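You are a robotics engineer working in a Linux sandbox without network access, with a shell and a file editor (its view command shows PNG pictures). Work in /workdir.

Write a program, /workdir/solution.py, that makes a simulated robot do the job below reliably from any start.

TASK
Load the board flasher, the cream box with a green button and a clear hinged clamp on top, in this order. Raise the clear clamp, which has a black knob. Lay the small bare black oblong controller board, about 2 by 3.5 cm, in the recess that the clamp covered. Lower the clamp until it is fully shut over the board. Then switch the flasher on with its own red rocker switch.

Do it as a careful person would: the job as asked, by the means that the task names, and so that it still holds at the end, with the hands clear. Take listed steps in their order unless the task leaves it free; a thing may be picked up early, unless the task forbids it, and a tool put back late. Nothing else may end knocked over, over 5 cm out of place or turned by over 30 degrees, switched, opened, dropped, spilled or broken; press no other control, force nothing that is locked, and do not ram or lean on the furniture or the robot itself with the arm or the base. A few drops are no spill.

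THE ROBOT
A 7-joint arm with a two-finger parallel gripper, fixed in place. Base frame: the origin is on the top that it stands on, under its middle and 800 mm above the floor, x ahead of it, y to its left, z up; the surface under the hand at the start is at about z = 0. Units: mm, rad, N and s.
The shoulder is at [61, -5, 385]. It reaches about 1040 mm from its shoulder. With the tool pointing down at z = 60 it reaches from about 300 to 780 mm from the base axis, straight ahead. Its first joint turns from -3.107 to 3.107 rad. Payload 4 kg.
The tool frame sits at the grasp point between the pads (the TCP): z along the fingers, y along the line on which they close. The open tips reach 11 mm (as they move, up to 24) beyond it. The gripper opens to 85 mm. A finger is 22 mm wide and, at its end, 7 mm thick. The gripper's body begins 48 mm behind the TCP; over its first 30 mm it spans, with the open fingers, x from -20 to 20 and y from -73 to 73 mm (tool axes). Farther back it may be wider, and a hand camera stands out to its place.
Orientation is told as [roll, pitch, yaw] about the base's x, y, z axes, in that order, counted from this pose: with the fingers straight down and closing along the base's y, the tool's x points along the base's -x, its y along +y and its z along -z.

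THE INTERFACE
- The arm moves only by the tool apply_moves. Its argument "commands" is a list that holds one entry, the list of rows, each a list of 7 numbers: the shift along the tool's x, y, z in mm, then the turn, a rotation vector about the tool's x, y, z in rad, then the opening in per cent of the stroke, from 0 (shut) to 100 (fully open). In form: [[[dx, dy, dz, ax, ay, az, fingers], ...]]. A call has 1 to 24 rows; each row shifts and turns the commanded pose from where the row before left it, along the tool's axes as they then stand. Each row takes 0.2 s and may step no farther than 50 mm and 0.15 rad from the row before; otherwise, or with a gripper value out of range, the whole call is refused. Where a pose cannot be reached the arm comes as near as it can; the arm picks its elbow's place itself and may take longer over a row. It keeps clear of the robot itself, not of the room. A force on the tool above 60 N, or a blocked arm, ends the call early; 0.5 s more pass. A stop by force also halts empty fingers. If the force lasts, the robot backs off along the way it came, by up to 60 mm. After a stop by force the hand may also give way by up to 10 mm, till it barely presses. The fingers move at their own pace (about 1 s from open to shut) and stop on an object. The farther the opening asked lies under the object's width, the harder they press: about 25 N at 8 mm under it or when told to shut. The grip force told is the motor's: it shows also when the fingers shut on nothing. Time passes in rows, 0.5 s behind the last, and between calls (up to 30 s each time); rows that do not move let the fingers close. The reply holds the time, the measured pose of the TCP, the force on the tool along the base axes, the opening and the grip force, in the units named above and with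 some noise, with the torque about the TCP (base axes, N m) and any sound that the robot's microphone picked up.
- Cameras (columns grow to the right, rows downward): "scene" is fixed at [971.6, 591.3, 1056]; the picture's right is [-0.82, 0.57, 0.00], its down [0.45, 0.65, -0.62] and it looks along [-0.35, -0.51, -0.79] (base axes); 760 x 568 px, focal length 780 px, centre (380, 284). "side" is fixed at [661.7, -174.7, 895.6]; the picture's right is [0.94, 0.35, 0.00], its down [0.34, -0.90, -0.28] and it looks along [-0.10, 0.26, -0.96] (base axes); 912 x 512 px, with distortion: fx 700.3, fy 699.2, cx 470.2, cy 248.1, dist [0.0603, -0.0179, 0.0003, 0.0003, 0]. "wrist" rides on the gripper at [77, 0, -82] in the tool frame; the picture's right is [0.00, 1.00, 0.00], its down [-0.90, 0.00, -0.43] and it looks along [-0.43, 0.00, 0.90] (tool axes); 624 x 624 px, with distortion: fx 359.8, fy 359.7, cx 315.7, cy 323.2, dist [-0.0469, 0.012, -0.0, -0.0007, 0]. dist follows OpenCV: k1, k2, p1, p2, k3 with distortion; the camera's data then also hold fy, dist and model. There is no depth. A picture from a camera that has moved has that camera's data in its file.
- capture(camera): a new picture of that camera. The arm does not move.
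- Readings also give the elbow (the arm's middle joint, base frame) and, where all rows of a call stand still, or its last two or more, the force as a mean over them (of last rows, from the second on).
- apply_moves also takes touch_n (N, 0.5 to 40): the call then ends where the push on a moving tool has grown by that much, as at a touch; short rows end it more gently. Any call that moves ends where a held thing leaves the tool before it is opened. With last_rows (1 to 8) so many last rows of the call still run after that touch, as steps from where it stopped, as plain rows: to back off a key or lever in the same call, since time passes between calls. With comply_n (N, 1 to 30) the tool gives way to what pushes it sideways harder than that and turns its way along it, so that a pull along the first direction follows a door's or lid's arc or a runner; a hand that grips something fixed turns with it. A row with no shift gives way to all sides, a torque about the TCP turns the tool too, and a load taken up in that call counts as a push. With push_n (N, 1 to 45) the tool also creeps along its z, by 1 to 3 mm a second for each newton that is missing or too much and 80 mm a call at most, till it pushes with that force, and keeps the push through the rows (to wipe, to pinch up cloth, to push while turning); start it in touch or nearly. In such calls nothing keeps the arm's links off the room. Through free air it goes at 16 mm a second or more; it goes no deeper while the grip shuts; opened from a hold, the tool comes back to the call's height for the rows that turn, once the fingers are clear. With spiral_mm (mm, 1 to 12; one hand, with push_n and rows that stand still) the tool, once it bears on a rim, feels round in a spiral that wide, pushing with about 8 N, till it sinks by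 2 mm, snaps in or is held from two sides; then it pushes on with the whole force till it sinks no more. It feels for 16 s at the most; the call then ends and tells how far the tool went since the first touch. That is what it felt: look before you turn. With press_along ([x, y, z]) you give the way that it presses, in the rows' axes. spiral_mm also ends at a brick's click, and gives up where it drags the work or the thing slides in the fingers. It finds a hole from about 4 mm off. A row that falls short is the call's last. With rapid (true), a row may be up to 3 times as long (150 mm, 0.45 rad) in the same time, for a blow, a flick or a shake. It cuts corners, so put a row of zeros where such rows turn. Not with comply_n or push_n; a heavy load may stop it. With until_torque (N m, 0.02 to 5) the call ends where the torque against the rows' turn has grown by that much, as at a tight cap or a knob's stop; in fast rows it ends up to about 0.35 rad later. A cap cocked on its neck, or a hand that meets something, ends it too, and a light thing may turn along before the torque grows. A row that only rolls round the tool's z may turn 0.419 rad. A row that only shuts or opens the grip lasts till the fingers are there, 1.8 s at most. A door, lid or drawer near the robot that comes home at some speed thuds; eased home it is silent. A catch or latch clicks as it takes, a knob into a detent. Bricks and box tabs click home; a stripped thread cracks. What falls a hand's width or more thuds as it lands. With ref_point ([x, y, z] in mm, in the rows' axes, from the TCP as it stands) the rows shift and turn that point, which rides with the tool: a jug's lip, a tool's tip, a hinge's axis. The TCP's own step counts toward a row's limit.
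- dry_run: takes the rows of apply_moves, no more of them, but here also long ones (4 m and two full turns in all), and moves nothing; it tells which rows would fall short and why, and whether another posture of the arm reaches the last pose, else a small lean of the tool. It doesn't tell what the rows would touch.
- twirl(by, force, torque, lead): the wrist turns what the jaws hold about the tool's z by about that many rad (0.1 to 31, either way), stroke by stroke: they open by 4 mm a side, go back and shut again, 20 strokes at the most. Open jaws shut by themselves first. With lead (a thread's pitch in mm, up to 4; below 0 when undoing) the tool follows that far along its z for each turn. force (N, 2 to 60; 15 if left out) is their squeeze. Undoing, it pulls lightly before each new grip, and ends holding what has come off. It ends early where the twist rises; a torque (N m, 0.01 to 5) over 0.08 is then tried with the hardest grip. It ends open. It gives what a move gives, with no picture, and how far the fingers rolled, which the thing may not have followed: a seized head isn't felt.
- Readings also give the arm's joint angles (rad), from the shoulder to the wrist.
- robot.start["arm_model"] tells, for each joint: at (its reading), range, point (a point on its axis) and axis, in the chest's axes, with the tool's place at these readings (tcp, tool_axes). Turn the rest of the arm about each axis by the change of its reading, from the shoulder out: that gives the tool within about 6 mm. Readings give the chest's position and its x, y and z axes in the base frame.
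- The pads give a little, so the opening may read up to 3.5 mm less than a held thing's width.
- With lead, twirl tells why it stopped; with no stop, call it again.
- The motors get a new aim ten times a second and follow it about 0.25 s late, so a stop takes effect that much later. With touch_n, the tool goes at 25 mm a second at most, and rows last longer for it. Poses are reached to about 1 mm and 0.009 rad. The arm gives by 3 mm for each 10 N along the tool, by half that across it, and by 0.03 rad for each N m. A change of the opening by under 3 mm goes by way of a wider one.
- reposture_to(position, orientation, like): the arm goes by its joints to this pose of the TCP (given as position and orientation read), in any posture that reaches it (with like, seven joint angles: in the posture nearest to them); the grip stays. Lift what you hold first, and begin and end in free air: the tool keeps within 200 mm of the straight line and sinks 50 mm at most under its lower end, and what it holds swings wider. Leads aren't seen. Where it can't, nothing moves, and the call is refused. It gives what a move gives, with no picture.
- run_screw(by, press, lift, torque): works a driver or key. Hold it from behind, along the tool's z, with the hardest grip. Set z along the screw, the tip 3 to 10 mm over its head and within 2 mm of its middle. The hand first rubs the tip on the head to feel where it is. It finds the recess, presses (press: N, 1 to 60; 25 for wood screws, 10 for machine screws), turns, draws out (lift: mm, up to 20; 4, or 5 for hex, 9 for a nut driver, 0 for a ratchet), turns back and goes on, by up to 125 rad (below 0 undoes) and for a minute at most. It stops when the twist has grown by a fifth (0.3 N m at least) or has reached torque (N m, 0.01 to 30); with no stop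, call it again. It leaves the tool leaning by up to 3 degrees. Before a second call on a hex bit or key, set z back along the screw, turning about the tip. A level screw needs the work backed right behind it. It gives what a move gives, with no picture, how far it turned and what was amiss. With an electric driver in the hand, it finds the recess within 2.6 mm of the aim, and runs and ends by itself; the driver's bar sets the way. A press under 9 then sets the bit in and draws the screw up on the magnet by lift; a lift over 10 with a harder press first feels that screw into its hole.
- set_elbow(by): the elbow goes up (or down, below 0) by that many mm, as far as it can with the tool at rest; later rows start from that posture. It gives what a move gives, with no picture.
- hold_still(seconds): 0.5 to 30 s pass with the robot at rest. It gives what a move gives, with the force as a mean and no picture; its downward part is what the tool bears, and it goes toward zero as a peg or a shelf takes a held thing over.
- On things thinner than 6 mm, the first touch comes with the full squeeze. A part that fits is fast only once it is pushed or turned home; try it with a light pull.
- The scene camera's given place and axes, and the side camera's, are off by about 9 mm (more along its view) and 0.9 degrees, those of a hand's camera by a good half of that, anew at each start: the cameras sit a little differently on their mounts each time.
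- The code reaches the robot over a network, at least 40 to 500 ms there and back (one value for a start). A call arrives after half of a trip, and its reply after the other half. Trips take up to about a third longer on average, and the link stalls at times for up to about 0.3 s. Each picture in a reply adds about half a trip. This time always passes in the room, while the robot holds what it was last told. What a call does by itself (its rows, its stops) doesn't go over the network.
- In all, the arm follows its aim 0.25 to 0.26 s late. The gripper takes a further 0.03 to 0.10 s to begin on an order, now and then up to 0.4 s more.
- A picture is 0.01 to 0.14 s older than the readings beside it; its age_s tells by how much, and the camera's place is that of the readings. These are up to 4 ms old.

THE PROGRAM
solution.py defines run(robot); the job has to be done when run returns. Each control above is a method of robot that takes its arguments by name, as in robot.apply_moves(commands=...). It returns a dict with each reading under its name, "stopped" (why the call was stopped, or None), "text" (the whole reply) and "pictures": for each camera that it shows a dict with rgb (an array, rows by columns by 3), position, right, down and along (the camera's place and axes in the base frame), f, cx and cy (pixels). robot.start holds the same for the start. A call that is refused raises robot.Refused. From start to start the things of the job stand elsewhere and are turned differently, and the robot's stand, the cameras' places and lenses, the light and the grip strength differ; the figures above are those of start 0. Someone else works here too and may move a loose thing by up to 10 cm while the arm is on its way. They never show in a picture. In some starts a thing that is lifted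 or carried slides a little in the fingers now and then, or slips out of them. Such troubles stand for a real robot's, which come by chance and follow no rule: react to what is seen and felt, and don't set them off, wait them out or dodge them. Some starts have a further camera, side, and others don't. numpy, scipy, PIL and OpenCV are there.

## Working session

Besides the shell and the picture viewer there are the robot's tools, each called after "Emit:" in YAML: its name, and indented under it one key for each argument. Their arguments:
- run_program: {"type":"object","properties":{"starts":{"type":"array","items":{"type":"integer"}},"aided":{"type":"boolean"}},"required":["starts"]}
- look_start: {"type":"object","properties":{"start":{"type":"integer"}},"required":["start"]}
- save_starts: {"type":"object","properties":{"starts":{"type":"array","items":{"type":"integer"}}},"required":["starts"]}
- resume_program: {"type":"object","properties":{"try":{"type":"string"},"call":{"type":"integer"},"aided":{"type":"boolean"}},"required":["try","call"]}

Start 0 reads:
t: 0.0
position: [523.0, -148.1, 301.9]
orientation: [0.0, -0.002, 0.002]
contact_force: [0.1, 0.2, -0.1]
ft_torque: [0.02, 0.0, 0.0]
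grip_width: 85.2
gripper_force: 0.1
joint angles: [0.157, 0.585, 0.759, 1.548, -0.422, 1.18, -2.459]
elbow: [291.1, 28.7, 732.6]
chest position: [-0.0, -0.0, 384.8]
chest axes: [[1.0, 0.0004, 0.0], [-0.0004, 1.0, 0.0], [0.0, 0.0, 1.0]]
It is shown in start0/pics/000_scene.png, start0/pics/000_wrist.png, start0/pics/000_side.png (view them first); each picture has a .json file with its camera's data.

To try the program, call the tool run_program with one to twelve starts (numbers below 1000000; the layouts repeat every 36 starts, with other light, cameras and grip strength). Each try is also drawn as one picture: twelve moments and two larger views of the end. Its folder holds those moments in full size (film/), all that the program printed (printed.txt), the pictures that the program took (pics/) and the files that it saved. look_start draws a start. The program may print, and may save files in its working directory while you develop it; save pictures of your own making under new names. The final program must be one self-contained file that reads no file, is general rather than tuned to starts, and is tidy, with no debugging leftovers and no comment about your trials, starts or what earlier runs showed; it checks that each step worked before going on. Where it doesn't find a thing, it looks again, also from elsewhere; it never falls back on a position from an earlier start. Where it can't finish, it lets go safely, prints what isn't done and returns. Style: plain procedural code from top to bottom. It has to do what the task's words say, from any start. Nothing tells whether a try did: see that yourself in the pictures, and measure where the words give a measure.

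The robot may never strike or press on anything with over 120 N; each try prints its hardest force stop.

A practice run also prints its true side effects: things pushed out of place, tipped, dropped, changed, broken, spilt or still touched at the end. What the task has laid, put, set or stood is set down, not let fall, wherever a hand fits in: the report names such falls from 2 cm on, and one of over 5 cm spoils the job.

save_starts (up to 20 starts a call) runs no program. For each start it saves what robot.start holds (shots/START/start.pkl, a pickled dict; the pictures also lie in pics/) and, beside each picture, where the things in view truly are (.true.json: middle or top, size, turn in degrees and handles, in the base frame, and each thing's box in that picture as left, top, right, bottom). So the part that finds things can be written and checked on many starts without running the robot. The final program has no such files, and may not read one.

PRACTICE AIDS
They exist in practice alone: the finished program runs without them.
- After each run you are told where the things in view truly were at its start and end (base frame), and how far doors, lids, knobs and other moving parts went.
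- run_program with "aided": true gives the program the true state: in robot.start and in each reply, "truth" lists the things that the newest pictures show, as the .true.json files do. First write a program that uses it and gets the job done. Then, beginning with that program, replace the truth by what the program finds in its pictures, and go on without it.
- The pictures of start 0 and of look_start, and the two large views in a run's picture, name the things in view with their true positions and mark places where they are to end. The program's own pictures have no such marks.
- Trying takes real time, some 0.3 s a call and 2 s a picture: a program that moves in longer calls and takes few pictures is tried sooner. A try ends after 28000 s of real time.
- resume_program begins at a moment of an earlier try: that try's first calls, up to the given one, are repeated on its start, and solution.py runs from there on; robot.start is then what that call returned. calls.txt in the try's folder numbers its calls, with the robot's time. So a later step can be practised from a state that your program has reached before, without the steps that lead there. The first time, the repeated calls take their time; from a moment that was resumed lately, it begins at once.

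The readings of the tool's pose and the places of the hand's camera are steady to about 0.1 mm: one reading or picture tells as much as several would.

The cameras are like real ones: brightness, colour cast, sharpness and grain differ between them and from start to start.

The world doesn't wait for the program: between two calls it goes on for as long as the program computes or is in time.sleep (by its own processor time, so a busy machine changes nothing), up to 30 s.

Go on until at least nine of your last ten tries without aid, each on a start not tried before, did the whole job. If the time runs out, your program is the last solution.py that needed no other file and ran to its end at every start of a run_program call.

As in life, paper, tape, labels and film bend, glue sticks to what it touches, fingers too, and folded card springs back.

```bash
cd /workdir; ls -laR . | head -50; cat start0/pics/*.json
```

```text
.:
total 16
drwxr-xr-x  4 agent agent 4096 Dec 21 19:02 .
drwxr-xr-x 22 root  root  4096 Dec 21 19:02 ..
drwxr-xr-x  2 agent agent 4096 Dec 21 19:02 pics
drwxr-xr-x  3 agent agent 4096 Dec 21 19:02 start0

./pics:
total 8
drwxr-xr-x 2 agent agent 4096 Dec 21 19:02 .
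drwxr-xr-x 4 agent agent 4096 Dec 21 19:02 ..

./start0:
total 12
drwxr-xr-x 3 agent agent 4096 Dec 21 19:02 .
drwxr-xr-x 4 agent agent 4096 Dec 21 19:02 ..
drwxr-xr-x 2 agent agent 4096 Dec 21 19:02 pics

./start0/pics:
total 2168
drwxr-xr-x 2 agent agent   4096 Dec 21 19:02 .
drwxr-xr-x 3 agent agent   4096 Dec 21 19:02 ..
-rw-r--r-- 1 agent agent    194 Jan  1  1970 000_scene.json
-rw-r--r-- 1 agent agent 773211 Jan  1  1970 000_scene.png
-rw-r--r-- 1 agent agent    273 Jan  1  1970 000_side.json
-rw-r--r-- 1 agent agent 792242 Jan  1  1970 000_side.png
-rw-r--r-- 1 agent agent    271 Jan  1  1970 000_wrist.json
-rw-r--r-- 1 agent agent 626818 Jan  1  1970 000_wrist.png
{"position": [971.6, 591.3, 1056.0], "right": [-0.8229, 0.5682, 0.0], "down": [0.447, 0.6473, -0.6174], "along": [-0.3508, -0.508, -0.7867], "f": 780.3, "cx": 380.0, "cy": 284.0, "age_s": 0.095}{"position": [661.7, -174.7, 895.6], "right": [0.9362, 0.3514, 0.0], "down": [0.3373, -0.8986, -0.2805], "along": [-0.0986, 0.2626, -0.9598], "f": 700.3, "cx": 470.2, "cy": 248.1, "fy": 699.2, "dist": [0.0603, -0.0179, 0.0003, 0.0003, 0], "model": "radial", "age_s": 0.105}{"position": [445.4, -148.6, 383.7], "right": [-0.0017, 1.0, -0.0023], "down": [0.9027, 0.0026, 0.4302], "along": [0.4302, -0.0013, -0.9027], "f": 359.8, "cx": 315.7, "cy": 323.2, "fy": 359.7, "dist": [-0.0469, 0.012, -0.0, -0.0007, 0], "model": "radial", "age_s": 0.101}
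```

View /workdir/start0/pics/000_scene.png

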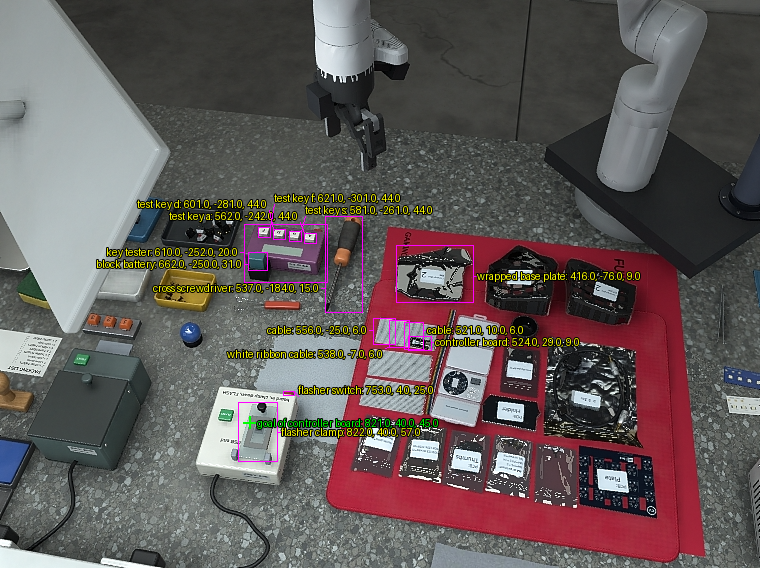

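View /workdir/start0/pics/000_wrist.png

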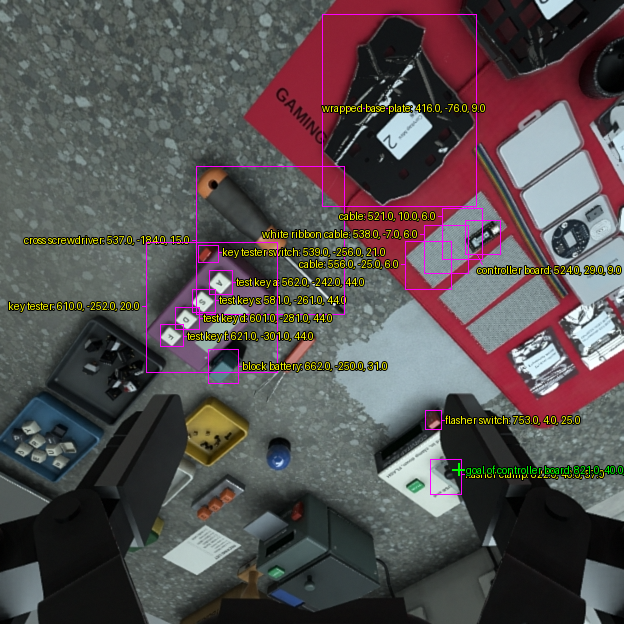

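View /workdir/start0/pics/000_side.png

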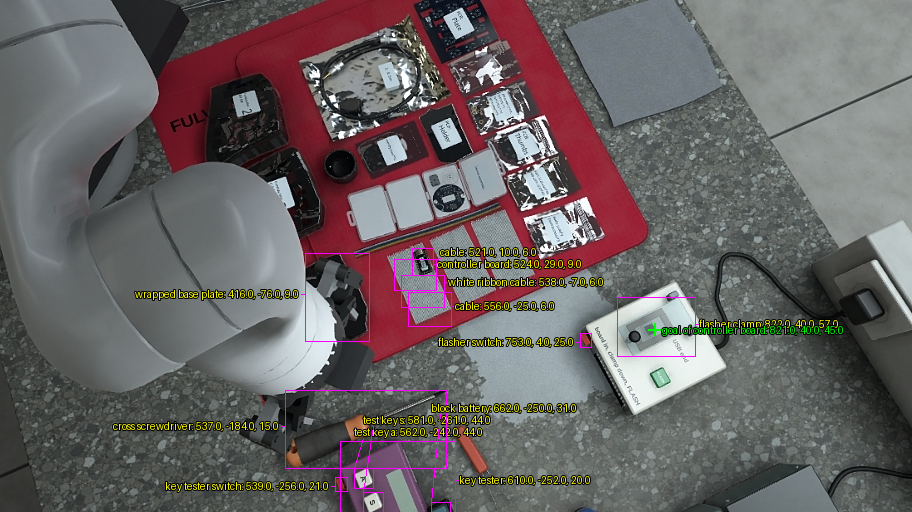

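Emit:
save_starts:
  starts: [0,1,2,3,4,5,6,7,8,9,10,11,12,13,14,15,16,17,18,19]

```text
shots/0: start.pkl, pics/000_scene.true.json, pics/000_wrist.true.json, pics/000_side.true.json
shots/1: start.pkl, pics/000_scene.true.json, pics/000_wrist.true.json, pics/000_side.true.json
shots/2: start.pkl, pics/000_scene.true.json, pics/000_wrist.true.json, pics/000_side.true.json
shots/3: start.pkl, pics/000_scene.true.json, pics/000_wrist.true.json, pics/000_side.true.json
shots/4: start.pkl, pics/000_scene.true.json, pics/000_wrist.true.json, pics/000_side.true.json
shots/5: start.pkl, pics/000_scene.true.json, pics/000_wrist.true.json, pics/000_side.true.json
shots/6: start.pkl, pics/000_scene.true.json, pics/000_wrist.true.json, pics/000_side.true.json
shots/7: start.pkl, pics/000_scene.true.json, pics/000_wrist.true.json, pics/000_side.true.json
shots/8: start.pkl, pics/000_scene.true.json, pics/000_wrist.true.json, pics/000_side.true.json
shots/9: start.pkl, pics/000_scene.true.json, pics/000_wrist.true.json, pics/000_side.true.json
shots/10: start.pkl, pics/000_scene.true.json, pics/000_wrist.true.json, pics/000_side.true.json
shots/11: start.pkl, pics/000_scene.true.json, pics/000_wrist.true.json, pics/000_side.true.json
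shots/12: start.pkl, pics/000_scene.true.json, pics/000_wrist.true.json, pics/000_side.true.json
shots/13: start.pkl, pics/000_scene.true.json, pics/000_wrist.true.json, pics/000_side.true.json
shots/14: start.pkl, pics/000_scene.true.json, pics/000_wrist.true.json, pics/000_side.true.json
shots/15: start.pkl, pics/000_scene.true.json, pics/000_wrist.true.json, pics/000_side.true.json
shots/16: start.pkl, pics/000_scene.true.json, pics/000_wrist.true.json, pics/000_side.true.json
shots/17: start.pkl, pics/000_scene.true.json, pics/000_wrist.true.json, pics/000_side.true.json
shots/18: start.pkl, pics/000_scene.true.json, pics/000_wrist.true.json, pics/000_side.true.json
shots/19: start.pkl, pics/000_scene.true.json, pics/000_wrist.true.json, pics/000_side.true.json
```

```bash
cd /workdir; ls -R shots | head -40; nproc; free -g; python3 -c "import cv2,numpy,scipy,sys;print(cv2.__version__,numpy.__version__,scipy.__version__,sys.version)"; pip list 2>/dev/null
```

```text
shots:
0
1
10
11
12
13
14
15
16
17
18
19
2
3
4
5
6
7
8
9

shots/0:
pics
start.pkl

shots/0/pics:
000_scene.json
000_scene.png
000_scene.true.json
000_side.json
000_side.png
000_side.true.json
000_wrist.json
000_wrist.png
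000_wrist.true.json

shots/1:
pics
start.pkl
2
               total        used        free      shared  buff/cache   available
Mem:               3           0           3           0           0           3
Swap:              0           0           0
4.12.0 2.3.5 1.16.1 3.13.15 (main, Aug  5 2026, 12:25:43) [GCC 15.3.0]
```

```bash
cd /workdir; cat shots/0/pics/000_scene.true.json; echo; python3 -c "
import pickle
s=pickle.load(open('shots/0/start.pkl','rb'))
for k,v in s.items():
    if k=='pictures':
        for c,p in v.items(): print(c,{a:(b if a!='rgb' else b.shape) for a,b in p.items()})
    else: print(k,v)
"
```

```text
{"time_s": 0.0, "things": [{"name": "flasher clamp", "centre": [822.0, 40.0, 57.0], "handles": [[801.0, 18.0, 71.0]], "moves": "turns", "axis": [-0.73, 0.69, 0.0], "pivot": [850.0, 70.0, 56.0], "now": -0.0, "shut_open": [0.0, 105.0], "box": [238, 402, 277, 461]}, {"name": "controller board", "centre": [524.0, 29.0, 9.0], "size": [18.0, 34.0, 5.0], "yaw": 39.0, "tilt": 0, "foot_top_z": [7.0, 11.0], "box": [408, 336, 431, 350]}, {"name": "flasher nest", "top": [821.0, 40.0, 45.0], "size": [19.0, 34.0], "yaw": -43.0}, {"name": "flasher switch", "centre": [753.0, 4.0, 25.0], "handles": [[750.0, 1.0, 24.0]], "moves": "turns", "axis": [-0.73, 0.69, 0.0], "pivot": [754.0, 4.0, 25.0], "now": -12.0, "shut_open": [-12.0, 12.0], "box": [283, 391, 294, 395]}, {"name": "test key a", "centre": [562.0, -242.0, 44.0], "handles": [[562.0, -242.0, 48.0]], "moves": "slides", "axis": [0.0, 0.0, -1.0], "now": -0.0, "shut_open": [0.0, 4.0], "box": [304, 233, 316, 243]}, {"name": "test key s", "centre": [581.0, -261.0, 44.0], "handles": [[581.0, -261.0, 48.0]], "moves": "slides", "axis": [0.0, 0.0, -1.0], "now": -0.0, "shut_open": [0.0, 4.0], "box": [289, 231, 301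, 241]}, {"name": "cross screwdriver", "centre": [537.0, -184.0, 15.0], "size": [204.0, 34.0, 31.0], "yaw": 43.0, "tilt": 0, "foot_top_z": [0.0, 31.0], "handles": [[496.0, -222.0, 15.0]], "box": [325, 216, 362, 312]}, {"name": "test key d", "centre": [601.0, -281.0, 44.0], "handles": [[601.0, -281.0, 48.0]], "moves": "slides", "axis": [0.0, 0.0, -1.0], "now": -0.0, "shut_open": [0.0, 4.0], "box": [273, 229, 285, 239]}, {"name": "key tester switch", "centre": [539.0, -256.0, 21.0], "handles": [[536.0, -259.0, 20.0]], "moves": "turns", "axis": [-0.71, 0.71, 0.0], "pivot": [539.0, -255.0, 21.0], "now": -12.0, "shut_open": [-12.0, 12.0]}, {"name": "key tester", "centre": [610.0, -252.0, 20.0], "size": [130.0, 101.0, 39.0], "yaw": -45.0, "tilt": 0, "foot_top_z": [0.0, 39.0], "box": [244, 224, 327, 282]}, {"name": "test key f", "centre": [621.0, -301.0, 44.0], "handles": [[621.0, -301.0, 48.0]], "moves": "slides", "axis": [0.0, 0.0, -1.0], "now": -0.0, "shut_open": [0.0, 4.0], "box": [258, 227, 270, 237]}, {"name": "block battery", "centre": [662.0, -250.0, 31.0], "size": [26.0, 18.0, 48.0], "yaw": -45.0, "tilt": 0, "foot_top_z": [7.0, 55.0], "box": [248, 252, 267, 270]}, {"name": "wrapped base plate", "centre": [416.0, -76.0, 9.0], "size": [131.0, 127.0, 11.0], "yaw": -45.0, "tilt": 3, "foot_top_z": [1.0, 18.0], "box": [396, 245, 473, 302]}, {"name": "cable", "centre": [556.0, -25.0, 6.0], "moves": "turns", "axis": [0.71, 0.7, 0.0], "pivot": [547.0, -16.0, 6.0], "now": 0.0, "shut_open": [-55.0, 55.0], "box": [373, 318, 395, 344]}, {"name": "white ribbon cable", "centre": [538.0, -7.0, 6.0], "size": [25.0, 50.0, 2.0], "yaw": -45.0, "tilt": 0, "foot_top_z": [5.0, 7.0], "box": [389, 320, 409, 347]}, {"name": "cable", "centre": [521.0, 10.0, 6.0], "moves": "turns", "axis": [0.71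, 0.7, 0.0], "pivot": [530.0, 2.0, 6.0], "now": -0.0, "shut_open": [-55.0, 55.0], "box": [404, 322, 423, 349]}]}
stopped None
text t: 0.0
position: [523.0, -148.1, 301.9]
orientation: [0.0, -0.002, 0.002]
contact_force: [0.1, 0.2, -0.1]
ft_torque: [0.02, 0.0, 0.0]
grip_width: 85.2
gripper_force: 0.1
joint angles: [0.157, 0.585, 0.759, 1.548, -0.422, 1.18, -2.459]
elbow: [291.1, 28.7, 732.6]
chest position: [-0.0, -0.0, 384.8]
chest axes: [[1.0, 0.0004, 0.0], [-0.0004, 1.0, 0.0], [0.0, 0.0, 1.0]]
t 0.0
position [523.0, -148.1, 301.9]
orientation [0.0, -0.002, 0.002]
contact_force [0.1, 0.2, -0.1]
ft_torque [0.02, 0.0, 0.0]
grip_width 85.2
gripper_force 0.1
joint angles [0.157, 0.585, 0.759, 1.548, -0.422, 1.18, -2.459]
elbow [291.1, 28.7, 732.6]
chest position [-0.0, -0.0, 384.8]
chest axes [[1.0, 0.0004, 0.0], [-0.0004, 1.0, 0.0], [0.0, 0.0, 1.0]]
scene {'position': array([ 971.6,  591.3, 1056. ]), 'right': array([-0.8229,  0.5682,  0.    ]), 'down': array([ 0.447 ,  0.6473, -0.6174]), 'along': array([-0.3508, -0.508 , -0.7867]), 'f': 780.3, 'cx': 380.0, 'cy': 284.0, 'age_s': 0.095, 'rgb': (568, 760, 3)}
wrist {'position': array([ 445.4, -148.6,  383.7]), 'right': array([-0.0017,  1.    , -0.0023]), 'down': array([0.9027, 0.0026, 0.4302]), 'along': array([ 0.4302, -0.0013, -0.9027]), 'f': 359.8, 'cx': 315.7, 'cy': 323.2, 'fy': 359.7, 'dist': array([-0.0469,  0.012 , -0.    , -0.0007,  0.    ]), 'model': 'radial', 'age_s': 0.101, 'rgb': (624, 624, 3)}
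side {'position': array([ 661.7, -174.7,  895.6]), 'right': array([0.9362, 0.3514, 0.    ]), 'down': array([ 0.3373, -0.8986, -0.2805]), 'along': array([-0.0986,  0.2626, -0.9598]), 'f': 700.3, 'cx': 470.2, 'cy': 248.1, 'fy': 699.2, 'dist': array([ 0.0603, -0.0179,  0.0003,  0.0003,  0.    ]), 'model': 'radial', 'age_s': 0.105, 'rgb': (512, 912, 3)}
arm_model {'at': [0.15638, 0.58381, 0.75869, 1.54723, -0.42272, 1.17949, -2.45865], 'range': [[-3.05433, 3.05433], [-2.19911, 2.19911], [-3.05433, 3.05433], [0.03491, 2.53073], [-3.05433, 3.05433], [-2.04204, 2.04204], [-3.05433, 3.05433]], 'point': [[60.0, 0.0, -128.3], [60.8, -5.3, 0.0], [176.4, 6.5, 175.6], [293.8, 29.7, 348.7], [446.4, -86.7, 267.0], [522.5, -148.4, 226.7], [522.8, -148.3, 59.3]], 'axis': [[0.0, 0.0, 1.0], [-0.1558, 0.9878, 0.0], [-0.5445, -0.0859, -0.8343], [0.454, 0.8063, -0.3792], [-0.7179, 0.5831, 0.3803], [0.6305, 0.7762, 0.0002], [-0.001, 0.0006, 1.0]], 'slides': [False, False, False, False, False, False, False], 'tcp': [523.0, -148.4, -82.8], 'tool_axes': [[-1.0, -0.0008, -0.001], [-0.0008, 1.0, -0.0006], [0.001, -0.0006, -1.0]]}
```

Emit:
save_starts:
  starts: [20,21,22,23,24,25,26,27,28,29,30,31,32,33,34,35]

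```text
shots/20: start.pkl, pics/000_scene.true.json, pics/000_wrist.true.json, pics/000_side.true.json
shots/21: start.pkl, pics/000_scene.true.json, pics/000_wrist.true.json, pics/000_side.true.json
shots/22: start.pkl, pics/000_scene.true.json, pics/000_wrist.true.json, pics/000_side.true.json
shots/23: start.pkl, pics/000_scene.true.json, pics/000_wrist.true.json, pics/000_side.true.json
shots/24: start.pkl, pics/000_scene.true.json, pics/000_wrist.true.json, pics/000_side.true.json
shots/25: start.pkl, pics/000_scene.true.json, pics/000_wrist.true.json, pics/000_side.true.json
shots/26: start.pkl, pics/000_scene.true.json, pics/000_wrist.true.json, pics/000_side.true.json
shots/27: start.pkl, pics/000_scene.true.json, pics/000_wrist.true.json, pics/000_side.true.json
shots/28: start.pkl, pics/000_scene.true.json, pics/000_wrist.true.json, pics/000_side.true.json
shots/29: start.pkl, pics/000_scene.true.json, pics/000_wrist.true.json, pics/000_side.true.json
shots/30: start.pkl, pics/000_scene.true.json, pics/000_wrist.true.json, pics/000_side.true.json
shots/31: start.pkl, pics/000_scene.true.json, pics/000_wrist.true.json, pics/000_side.true.json
shots/32: start.pkl, pics/000_scene.true.json, pics/000_wrist.true.json, pics/000_side.true.json
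shots/33: start.pkl, pics/000_scene.true.json, pics/000_wrist.true.json, pics/000_side.true.json
shots/34: start.pkl, pics/000_scene.true.json, pics/000_wrist.true.json, pics/000_side.true.json
shots/35: start.pkl, pics/000_scene.true.json, pics/000_wrist.true.json, pics/000_side.true.json
```

```bash
cd /workdir; mkdir -p dev; cat > dev/truth.py <<'E'
import json,glob,pickle,numpy as np
def truth(s):
    T={}
    for f in sorted(glob.glob(f'/workdir/shots/{s}/pics/*.true.json')):
        for t in json.load(open(f))['things']:
            T.setdefault(t['name'],t)
    return T
def start(s): return pickle.load(open(f'/workdir/shots/{s}/start.pkl','rb'))
if __name__=='__main__':
  for s in range(36):
    T=truth(s); st=start(s)
    c=T.get('flasher clamp',{});b=T.get('controller board',{});n=T.get('flasher nest',{});w=T.get('flasher switch',{})
    print(s,'tcp',st['position'],st['orientation'],list(st['pictures']),st['chest position'])
    print('   clamp',c.get('handles'),c.get('pivot'),c.get('axis'),c.get('now'),c.get('shut_open'),'nest',n.get('top'),n.get('size'),n.get('yaw'))
    print('   board',b.get('centre'),b.get('size'),b.get('yaw'),b.get('tilt'),b.get('foot_top_z'),'sw',w.get('pivot'),w.get('handles'),w.get('now'))
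E
python3 dev/truth.py
python3 - <<'E'
from PIL import Image
for k in range(3):
    M=Image.new('RGB',(4*500,3*374))
    for i in range(12):
        s=k*12+i
        M.paste(Image.open(f'shots/{s}/pics/000_scene.png').resize((500,374)),((i%4)*500,(i//4)*374))
    M.save(f'dev/m{k}.png')
E
```

```text
0 tcp [523.0, -148.1, 301.9] [0.0, -0.002, 0.002] ['scene', 'wrist', 'side'] [-0.0, -0.0, 384.8]
   clamp [[801.0, 18.0, 71.0]] [850.0, 70.0, 56.0] [-0.73, 0.69, 0.0] -0.0 [0.0, 105.0] nest [821.0, 40.0, 45.0] [19.0, 34.0] -43.0
   board [524.0, 29.0, 9.0] [18.0, 34.0, 5.0] 39.0 0 [7.0, 11.0] sw [754.0, 4.0, 25.0] [[750.0, 1.0, 24.0]] -12.0
1 tcp [388.7, -274.3, 284.5] [0.0, 0.0, 0.0] ['scene', 'wrist', 'side'] [-0.1, -0.0, 385.0]
   clamp [[857.0, -37.0, 71.0]] [892.0, 25.0, 56.0] [-0.87, 0.49, 0.0] -0.0 [0.0, 105.0] nest [871.0, -11.0, 45.0] [19.0, 34.0] -30.0
   board [538.0, -70.0, 7.0] [18.0, 34.0, 5.0] -45.0 0 [5.0, 9.0] sw [814.0, -62.0, 25.0] [[811.0, -66.0, 24.0]] -12.0
2 tcp [543.5, 17.0, 258.4] [0.0, -0.002, 0.0] ['scene', 'wrist', 'side'] [-0.0, -0.1, 384.7]
   clamp [[775.0, -47.0, 71.0]] [844.0, -29.0, 56.0] [-0.26, 0.97, 0.0] -0.0 [0.0, 105.0] nest [803.0, -40.0, 45.0] [19.0, 34.0] -75.0
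   board [538.0, -15.0, 9.0] [18.0, 34.0, 5.0] 124.0 0 [7.0, 11.0] sw [727.0, -34.0, 25.0] [[722.0, -36.0, 24.0]] -12.0
3 tcp [503.5, -135.9, 348.2] [0.0, 0.0, 0.0] ['scene', 'wrist', 'side'] [-0.1, -0.0, 384.8]
   clamp [[822.0, -11.0, 71.0]] [754.0, 6.0, 56.0] [-0.24, -0.97, 0.0] -0.0 [0.0, 105.0] nest [794.0, -4.0, 45.0] [19.0, 34.0] 76.0
   board [480.0, 55.0, 9.0] [18.0, 34.0, 5.0] -45.0 0 [7.0, 11.0] sw [858.0, -46.0, 25.0] [[863.0, -47.0, 24.0]] -12.0
4 tcp [349.6, 283.7, 259.7] [0.0, 0.0, 0.0] ['scene', 'wrist', 'side'] [-0.0, -0.0, 384.9]
   clamp [[710.0, 162.0, 71.0]] [653.0, 205.0, 56.0] [-0.61, -0.79, 0.0] -0.0 [0.0, 105.0] nest [687.0, 180.0, 45.0] [19.0, 34.0] 52.0
   board [361.0, 106.0, 7.0] [18.0, 34.0, 5.0] -45.0 0 [5.0, 9.0] sw [729.0, 116.0, 25.0] [[732.0, 113.0, 24.0]] -12.0
5 tcp [489.1, -236.5, 335.6] [0.0, 0.0, 0.0] ['scene', 'wrist', 'side'] [-0.1, -0.1, 384.7]
   clamp [[821.0, 70.0, 71.0]] [882.0, 106.0, 56.0] [-0.51, 0.86, 0.0] -0.0 [0.0, 105.0] nest [846.0, 85.0, 45.0] [19.0, 34.0] -60.0
   board [535.0, -63.0, 7.0] [18.0, 34.0, 5.0] 23.0 0 [5.0, 9.0] sw [771.0, 70.0, 25.0] [[767.0, 67.0, 24.0]] -12.0
6 tcp [485.0, -51.6, 357.2] [0.0, 0.0, 0.0] ['scene', 'wrist', 'side'] [-0.0, -0.1, 385.0]
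   clamp [[821.0, -26.0, 71.0]] [877.0, -70.0, 56.0] [0.62, 0.79, 0.0] -0.0 [0.0, 105.0] nest [844.0, -44.0, 45.0] [19.0, 34.0] -128.0
   board [581.0, -35.0, 7.0] [18.0, 34.0, 5.0] 129.0 0 [5.0, 9.0] sw [803.0, 20.0, 25.0] [[799.0, 23.0, 24.0]] -12.0
7 tcp [323.5, -331.7, 280.5] [0.0, 0.0, 0.0] ['scene', 'wrist', 'side'] [-0.0, -0.0, 384.7]
   clamp [[814.0, -35.0, 71.0]] [772.0, 22.0, 56.0] [-0.8, -0.6, 0.0] -0.0 [0.0, 105.0] nest [797.0, -12.0, 45.0] [19.0, 34.0] 37.0
   board [507.0, -33.0, 8.0] [18.0, 34.0, 5.0] 145.0 3 [5.0, 11.0] sw [820.0, -85.0, 25.0] [[823.0, -88.0, 24.0]] -12.0
8 tcp [456.6, 212.7, 354.0] [0.0, 0.0, 0.0] ['scene', 'wrist', 'side'] [-0.1, -0.0, 384.8]
   clamp [[827.0, 61.0, 71.0]] [863.0, 122.0, 56.0] [-0.86, 0.51, 0.0] -0.0 [0.0, 105.0] nest [842.0, 86.0, 45.0] [19.0, 34.0] -31.0
   board [547.0, -71.0, 7.0] [18.0, 34.0, 5.0] 128.0 0 [5.0, 9.0] sw [784.0, 37.0, 25.0] [[781.0, 32.0, 24.0]] -12.0
9 tcp [557.2, -70.0, 312.9] [0.0, 0.0, 0.0] ['scene', 'wrist', 'side'] [-0.1, 0.1, 384.9]
   clamp [[776.0, 9.0, 71.0]] [835.0, 48.0, 56.0] [-0.54, 0.84, 0.0] -0.0 [0.0, 105.0] nest [800.0, 25.0, 45.0] [19.0, 34.0] -57.0
   board [515.0, 33.0, 9.0] [18.0, 34.0, 5.0] 143.0 0 [7.0, 11.0] sw [726.0, 7.0, 25.0] [[722.0, 4.0, 24.0]] -12.0
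10 tcp [542.0, 42.3, 269.6] [0.0, -0.002, 0.0] ['scene', 'wrist', 'side'] [-0.1, 0.0, 384.9]
   clamp [[834.0, -52.0, 71.0]] [804.0, 12.0, 56.0] [-0.91, -0.42, 0.0] -0.0 [0.0, 105.0] nest [822.0, -25.0, 45.0] [19.0, 34.0] 25.0
   board [467.0, 0.0, 7.0] [18.0, 34.0, 5.0] -45.0 0 [5.0, 9.0] sw [830.0, -101.0, 25.0] [[832.0, -106.0, 24.0]] -12.0
11 tcp [531.0, -115.5, 270.0] [0.0, 0.0, 0.002] ['scene', 'wrist', 'side'] [0.0, -0.1, 384.8]
   clamp [[763.0, -17.0, 71.0]] [820.0, 25.0, 56.0] [-0.59, 0.81, 0.0] -0.0 [0.0, 105.0] nest [787.0, 0.0, 45.0] [19.0, 34.0] -54.0
   board [439.0, 34.0, 8.0] [18.0, 34.0, 5.0] -55.0 3 [5.0, 11.0] sw [713.0, -22.0, 25.0] [[710.0, -25.0, 24.0]] -12.0
12 tcp [522.1, -80.5, 325.8] [0.0, 0.0, 0.0] ['scene', 'wrist', 'side'] [-0.1, -0.2, 384.7]
   clamp [[766.0, -17.0, 71.0]] [714.0, 31.0, 56.0] [-0.67, -0.74, -0.01] -0.0 [0.0, 105.0] nest [745.0, 3.0, 46.0] [19.0, 34.0] 48.0
   board [502.0, -35.0, 7.0] [18.0, 34.0, 5.0] -45.0 0 [5.0, 9.0] sw [782.0, -63.0, 25.0] [[786.0, -67.0, 24.0]] -12.0
13 tcp [380.9, 387.3, 341.0] [0.0, 0.0, 0.0] ['scene', 'wrist', 'side'] [-0.2, 0.0, 384.8]
   clamp [[746.0, 21.0, 71.0]] [746.0, 92.0, 56.0] [-1.0, 0.01, 0.0] -0.0 [0.0, 105.0] nest [746.0, 50.0, 45.0] [19.0, 34.0] -1.0
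   board [471.0, 60.0, 9.0] [18.0, 34.0, 5.0] 12.0 0 [7.0, 11.0] sw [720.0, -22.0, 25.0] [[720.0, -27.0, 24.0]] -12.0
14 tcp [540.7, -52.1, 286.9] [0.0, 0.0, 0.002] ['scene', 'wrist', 'side'] [-0.1, 0.3, 384.6]
   clamp [[784.0, -29.0, 71.0]] [727.0, 14.0, 56.0] [-0.6, -0.8, 0.0] -0.0 [0.0, 105.0] nest [760.0, -11.0, 45.0] [19.0, 34.0] 53.0
   board [487.0, -10.0, 7.0] [18.0, 34.0, 5.0] -146.0 0 [5.0, 9.0] sw [803.0, -74.0, 25.0] [[807.0, -77.0, 24.0]] -12.0
15 tcp [401.6, 242.7, 294.2] [0.0, 0.0, 0.0] ['scene', 'wrist', 'side'] [-0.0, -0.1, 384.8]
   clamp [[788.0, -50.0, 71.0]] [854.0, -24.0, 56.0] [-0.37, 0.93, 0.0] -0.0 [0.0, 105.0] nest [816.0, -39.0, 45.0] [19.0, 34.0] -68.0
   board [507.0, -38.0, 7.0] [18.0, 34.0, 5.0] -146.0 0 [5.0, 9.0] sw [739.0, -43.0, 25.0] [[735.0, -45.0, 24.0]] -12.0
16 tcp [375.4, 393.0, 262.5] [0.0, 0.0, 0.0] ['scene', 'wrist', 'side'] [-0.0, -0.0, 384.8]
   clamp [[409.0, 638.0, 72.0]] [419.0, 567.0, 57.0] [0.99, 0.13, 0.01] -0.0 [0.0, 105.0] nest [413.0, 609.0, 46.0] [19.0, 34.0] -172.0
   board [157.0, 370.0, 9.0] [18.0, 34.0, 5.0] -159.0 0 [7.0, 11.0] sw [428.0, 684.0, 26.0] [[428.0, 688.0, 25.0]] -12.0
17 tcp [481.5, -98.1, 358.9] [0.0, 0.0, 0.002] ['scene', 'wrist', 'side'] [-0.1, 0.1, 384.7]
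   clamp [[831.0, 107.0, 71.0]] [764.0, 131.0, 56.0] [-0.35, -0.94, 0.0] -0.0 [0.0, 105.0] nest [803.0, 117.0, 45.0] [19.0, 34.0] 70.0
   board [454.0, 21.0, 8.0] [18.0, 34.0, 5.0] 118.0 3 [5.0, 11.0] sw [862.0, 69.0, 25.0] [[867.0, 67.0, 24.0]] -12.0
18 tcp [538.3, 75.8, 306.4] [0.002, -0.002, 0.0] ['scene', 'wrist', 'side'] [-0.1, 0.0, 385.0]
   clamp [[793.0, 82.0, 71.0]] [742.0, 131.0, 56.0] [-0.69, -0.72, 0.0] -0.0 [0.0, 105.0] nest [772.0, 102.0, 45.0] [19.0, 34.0] 46.0
   board [468.0, 60.0, 9.0] [18.0, 34.0, 5.0] 72.0 0 [7.0, 11.0] sw [807.0, 34.0, 25.0] [[810.0, 30.0, 24.0]] -12.0
19 tcp [521.0, -154.6, 340.3] [0.0, 0.0, 0.0] ['scene', 'wrist', 'side'] [0.0, -0.1, 384.9]
   clamp [[815.0, -13.0, 71.0]] [838.0, 54.0, 56.0] [-0.94, 0.34, 0.0] -0.0 [0.0, 105.0] nest [824.0, 14.0, 45.0] [19.0, 34.0] -20.0
   board [543.0, 0.0, 8.0] [18.0, 34.0, 5.0] -30.0 5 [5.0, 11.0] sw [777.0, -45.0, 25.0] [[775.0, -50.0, 24.0]] -12.0
20 tcp [508.3, 192.4, 358.8] [0.0, 0.0, 0.0] ['scene', 'wrist', 'side'] [0.1, 0.1, 384.9]
   clamp [[854.0, -90.0, 71.0]] [806.0, -37.0, 56.0] [-0.74, -0.68, 0.0] -0.0 [0.0, 105.0] nest [834.0, -68.0, 45.0] [19.0, 34.0] 43.0
   board [502.0, -24.0, 7.0] [18.0, 34.0, 5.0] 35.0 0 [5.0, 9.0] sw [864.0, -138.0, 25.0] [[868.0, -142.0, 24.0]] -12.0
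21 tcp [536.4, 86.5, 269.9] [0.0, 0.0, 0.0] ['scene', 'wrist', 'side'] [0.0, -0.1, 384.7]
   clamp [[720.0, -22.0, 71.0]] [718.0, 49.0, 56.0] [-1.0, -0.02, 0.0] -0.0 [0.0, 105.0] nest [719.0, 7.0, 45.0] [19.0, 34.0] 1.0
   board [499.0, -21.0, 7.0] [18.0, 34.0, 5.0] -138.0 0 [5.0, 9.0] sw [696.0, -66.0, 25.0] [[696.0, -71.0, 24.0]] -12.0
22 tcp [521.0, 154.6, 319.0] [0.0, 0.0, 0.0] ['scene', 'wrist', 'side'] [0.0, 0.1, 384.7]
   clamp [[737.0, -17.0, 71.0]] [783.0, 38.0, 56.0] [-0.77, 0.64, 0.0] -0.0 [0.0, 105.0] nest [756.0, 6.0, 45.0] [19.0, 34.0] -40.0
   board [467.0, 0.0, 7.0] [18.0, 34.0, 5.0] -45.0 0 [5.0, 9.0] sw [690.0, -34.0, 25.0] [[687.0, -37.0, 24.0]] -12.0
23 tcp [451.6, 259.2, 267.2] [0.0, 0.0, 0.0] ['scene', 'wrist', 'side'] [0.0, -0.1, 384.7]
   clamp [[813.0, -65.0, 71.0]] [775.0, -5.0, 56.0] [-0.85, -0.53, 0.0] -0.0 [0.0, 105.0] nest [798.0, -40.0, 45.0] [19.0, 34.0] 32.0
   board [497.0, 18.0, 9.0] [18.0, 34.0, 5.0] 20.0 0 [7.0, 11.0] sw [815.0, -114.0, 25.0] [[818.0, -118.0, 24.0]] -12.0
24 tcp [568.4, -47.6, 266.9] [0.0, 0.0, 0.002] ['scene', 'wrist', 'side'] [-0.0, 0.1, 384.8]
   clamp [[742.0, -65.0, 71.0]] [701.0, -7.0, 56.0] [-0.82, -0.57, 0.0] -0.0 [0.0, 105.0] nest [725.0, -41.0, 45.0] [19.0, 34.0] 35.0
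   board [502.0, -35.0, 7.0] [18.0, 34.0, 5.0] -45.0 0 [5.0, 9.0] sw [746.0, -115.0, 25.0] [[748.0, -119.0, 24.0]] -12.0
25 tcp [517.6, 135.1, 298.2] [0.0, 0.0, 0.0] ['scene', 'wrist', 'side'] [0.1, -0.0, 384.7]
   clamp [[913.0, -51.0, 71.0]] [870.0, 5.0, 56.0] [-0.79, -0.61, 0.0] -0.0 [0.0, 105.0] nest [895.0, -28.0, 45.0] [19.0, 34.0] 38.0
   board [538.0, -70.0, 7.0] [18.0, 34.0, 5.0] -45.0 0 [5.0, 9.0] sw [920.0, -101.0, 25.0] [[923.0, -105.0, 24.0]] -12.0
26 tcp [479.3, 201.1, 351.3] [0.0, 0.0, 0.0] ['scene', 'wrist', 'side'] [0.1, -0.0, 384.9]
   clamp [[773.0, -3.0, 71.0]] [844.0, -3.0, 56.0] [0.0, 1.0, 0.0] -0.0 [0.0, 105.0] nest [802.0, -3.0, 45.0] [19.0, 34.0] -90.0
   board [502.0, -35.0, 7.0] [18.0, 34.0, 5.0] -45.0 0 [5.0, 9.0] sw [730.0, 22.0, 25.0] [[725.0, 22.0, 24.0]] -12.0
27 tcp [487.2, -240.9, 321.2] [0.0, 0.0, 0.0] ['scene', 'wrist', 'side'] [-0.0, 0.0, 384.7]
   clamp [[802.0, -21.0, 71.0]] [858.0, 23.0, 56.0] [-0.62, 0.79, 0.0] -0.0 [0.0, 105.0] nest [825.0, -3.0, 45.0] [19.0, 34.0] -52.0
   board [502.0, -35.0, 7.0] [18.0, 34.0, 5.0] -45.0 0 [5.0, 9.0] sw [753.0, -28.0, 25.0] [[749.0, -31.0, 24.0]] -12.0
28 tcp [405.6, -337.5, 349.9] [0.0, 0.0, 0.0] ['scene', 'wrist', 'side'] [0.2, -0.0, 384.7]
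   clamp [[786.0, -99.0, 71.0]] [753.0, -36.0, 56.0] [-0.88, -0.47, 0.0] -0.0 [0.0, 105.0] nest [773.0, -73.0, 45.0] [19.0, 34.0] 28.0
   board [538.0, -23.0, 9.0] [18.0, 34.0, 5.0] -83.0 0 [7.0, 11.0] sw [784.0, -149.0, 25.0] [[787.0, -153.0, 24.0]] -12.0
29 tcp [420.2, 193.4, 309.9] [0.0, 0.0, 0.0] ['scene', 'wrist', 'side'] [0.0, 0.0, 385.0]
   clamp [[858.0, -46.0, 71.0]] [812.0, 8.0, 56.0] [-0.76, -0.65, 0.0] -0.0 [0.0, 105.0] nest [839.0, -24.0, 45.0] [19.0, 34.0] 41.0
   board [513.0, 17.0, 9.0] [18.0, 34.0, 5.0] 32.0 0 [7.0, 11.0] sw [867.0, -95.0, 25.0] [[870.0, -99.0, 24.0]] -12.0
30 tcp [492.2, -236.7, 267.6] [0.0, 0.0, 0.0] ['scene', 'wrist', 'side'] [-0.1, 0.2, 384.7]
   clamp [[863.0, 71.0, 71.0]] [914.0, 21.0, 57.0] [0.7, 0.72, 0.0] -0.0 [0.0, 105.0] nest [884.0, 50.0, 46.0] [19.0, 34.0] -134.0
   board [595.0, -87.0, 8.0] [18.0, 34.0, 5.0] -42.0 6 [5.0, 11.0] sw [850.0, 119.0, 25.0] [[847.0, 122.0, 24.0]] -12.0
31 tcp [449.1, 98.9, 366.6] [0.0, 0.0, 0.0] ['scene', 'wrist', 'side'] [-0.1, 0.1, 384.7]
   clamp [[858.0, -93.0, 71.0]] [809.0, -42.0, 56.0] [-0.72, -0.7, 0.0] -0.0 [0.0, 105.0] nest [838.0, -72.0, 45.0] [19.0, 34.0] 44.0
   board [531.0, -63.0, 7.0] [18.0, 34.0, 5.0] -123.0 0 [5.0, 9.0] sw [870.0, -141.0, 25.0] [[873.0, -145.0, 24.0]] -12.0
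32 tcp [281.4, -249.6, 269.2] [0.0, 0.0, 0.0] ['scene', 'wrist', 'side'] [-0.1, -0.1, 384.8]
   clamp [[659.0, -295.0, 71.0]] [600.0, -256.0, 57.0] [-0.55, -0.83, 0.01] -0.0 [0.0, 105.0] nest [635.0, -279.0, 46.0] [19.0, 34.0] 56.0
   board [580.0, 54.0, 9.0] [18.0, 34.0, 5.0] -85.0 0 [7.0, 11.0] sw [681.0, -340.0, 26.0] [[685.0, -342.0, 24.0]] -12.0
33 tcp [527.8, -129.7, 337.0] [0.0, 0.0, 0.0] ['scene', 'wrist', 'side'] [0.1, -0.0, 384.8]
   clamp [[766.0, -50.0, 71.0]] [795.0, 15.0, 56.0] [-0.92, 0.4, 0.0] -0.0 [0.0, 105.0] nest [778.0, -23.0, 45.0] [19.0, 34.0] -24.0
   board [470.0, 0.0, 7.0] [18.0, 34.0, 5.0] -142.0 0 [5.0, 9.0] sw [726.0, -79.0, 25.0] [[724.0, -84.0, 24.0]] -12.0
34 tcp [386.2, 181.0, 294.9] [0.0, 0.0, 0.0] ['scene', 'wrist', 'side'] [-0.1, -0.0, 384.7]
   clamp [[771.0, -68.0, 71.0]] [768.0, 3.0, 56.0] [-1.0, -0.03, 0.0] -0.0 [0.0, 105.0] nest [770.0, -38.0, 45.0] [19.0, 34.0] 2.0
   board [543.0, -75.0, 7.0] [18.0, 34.0, 5.0] 27.0 0 [5.0, 9.0] sw [747.0, -111.0, 25.0] [[747.0, -116.0, 24.0]] -12.0
35 tcp [425.5, -301.9, 302.6] [0.0, 0.0, 0.002] ['scene', 'wrist', 'side'] [-0.1, -0.1, 384.7]
   clamp [[822.0, 49.0, 71.0]] [802.0, 117.0, 56.0] [-0.96, -0.29, 0.0] -0.0 [0.0, 105.0] nest [814.0, 77.0, 45.0] [19.0, 34.0] 17.0
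   board [475.0, 64.0, 9.0] [18.0, 34.0, 5.0] 96.0 0 [7.0, 11.0] sw [811.0, 1.0, 25.0] [[812.0, -4.0, 24.0]] -12.0
```

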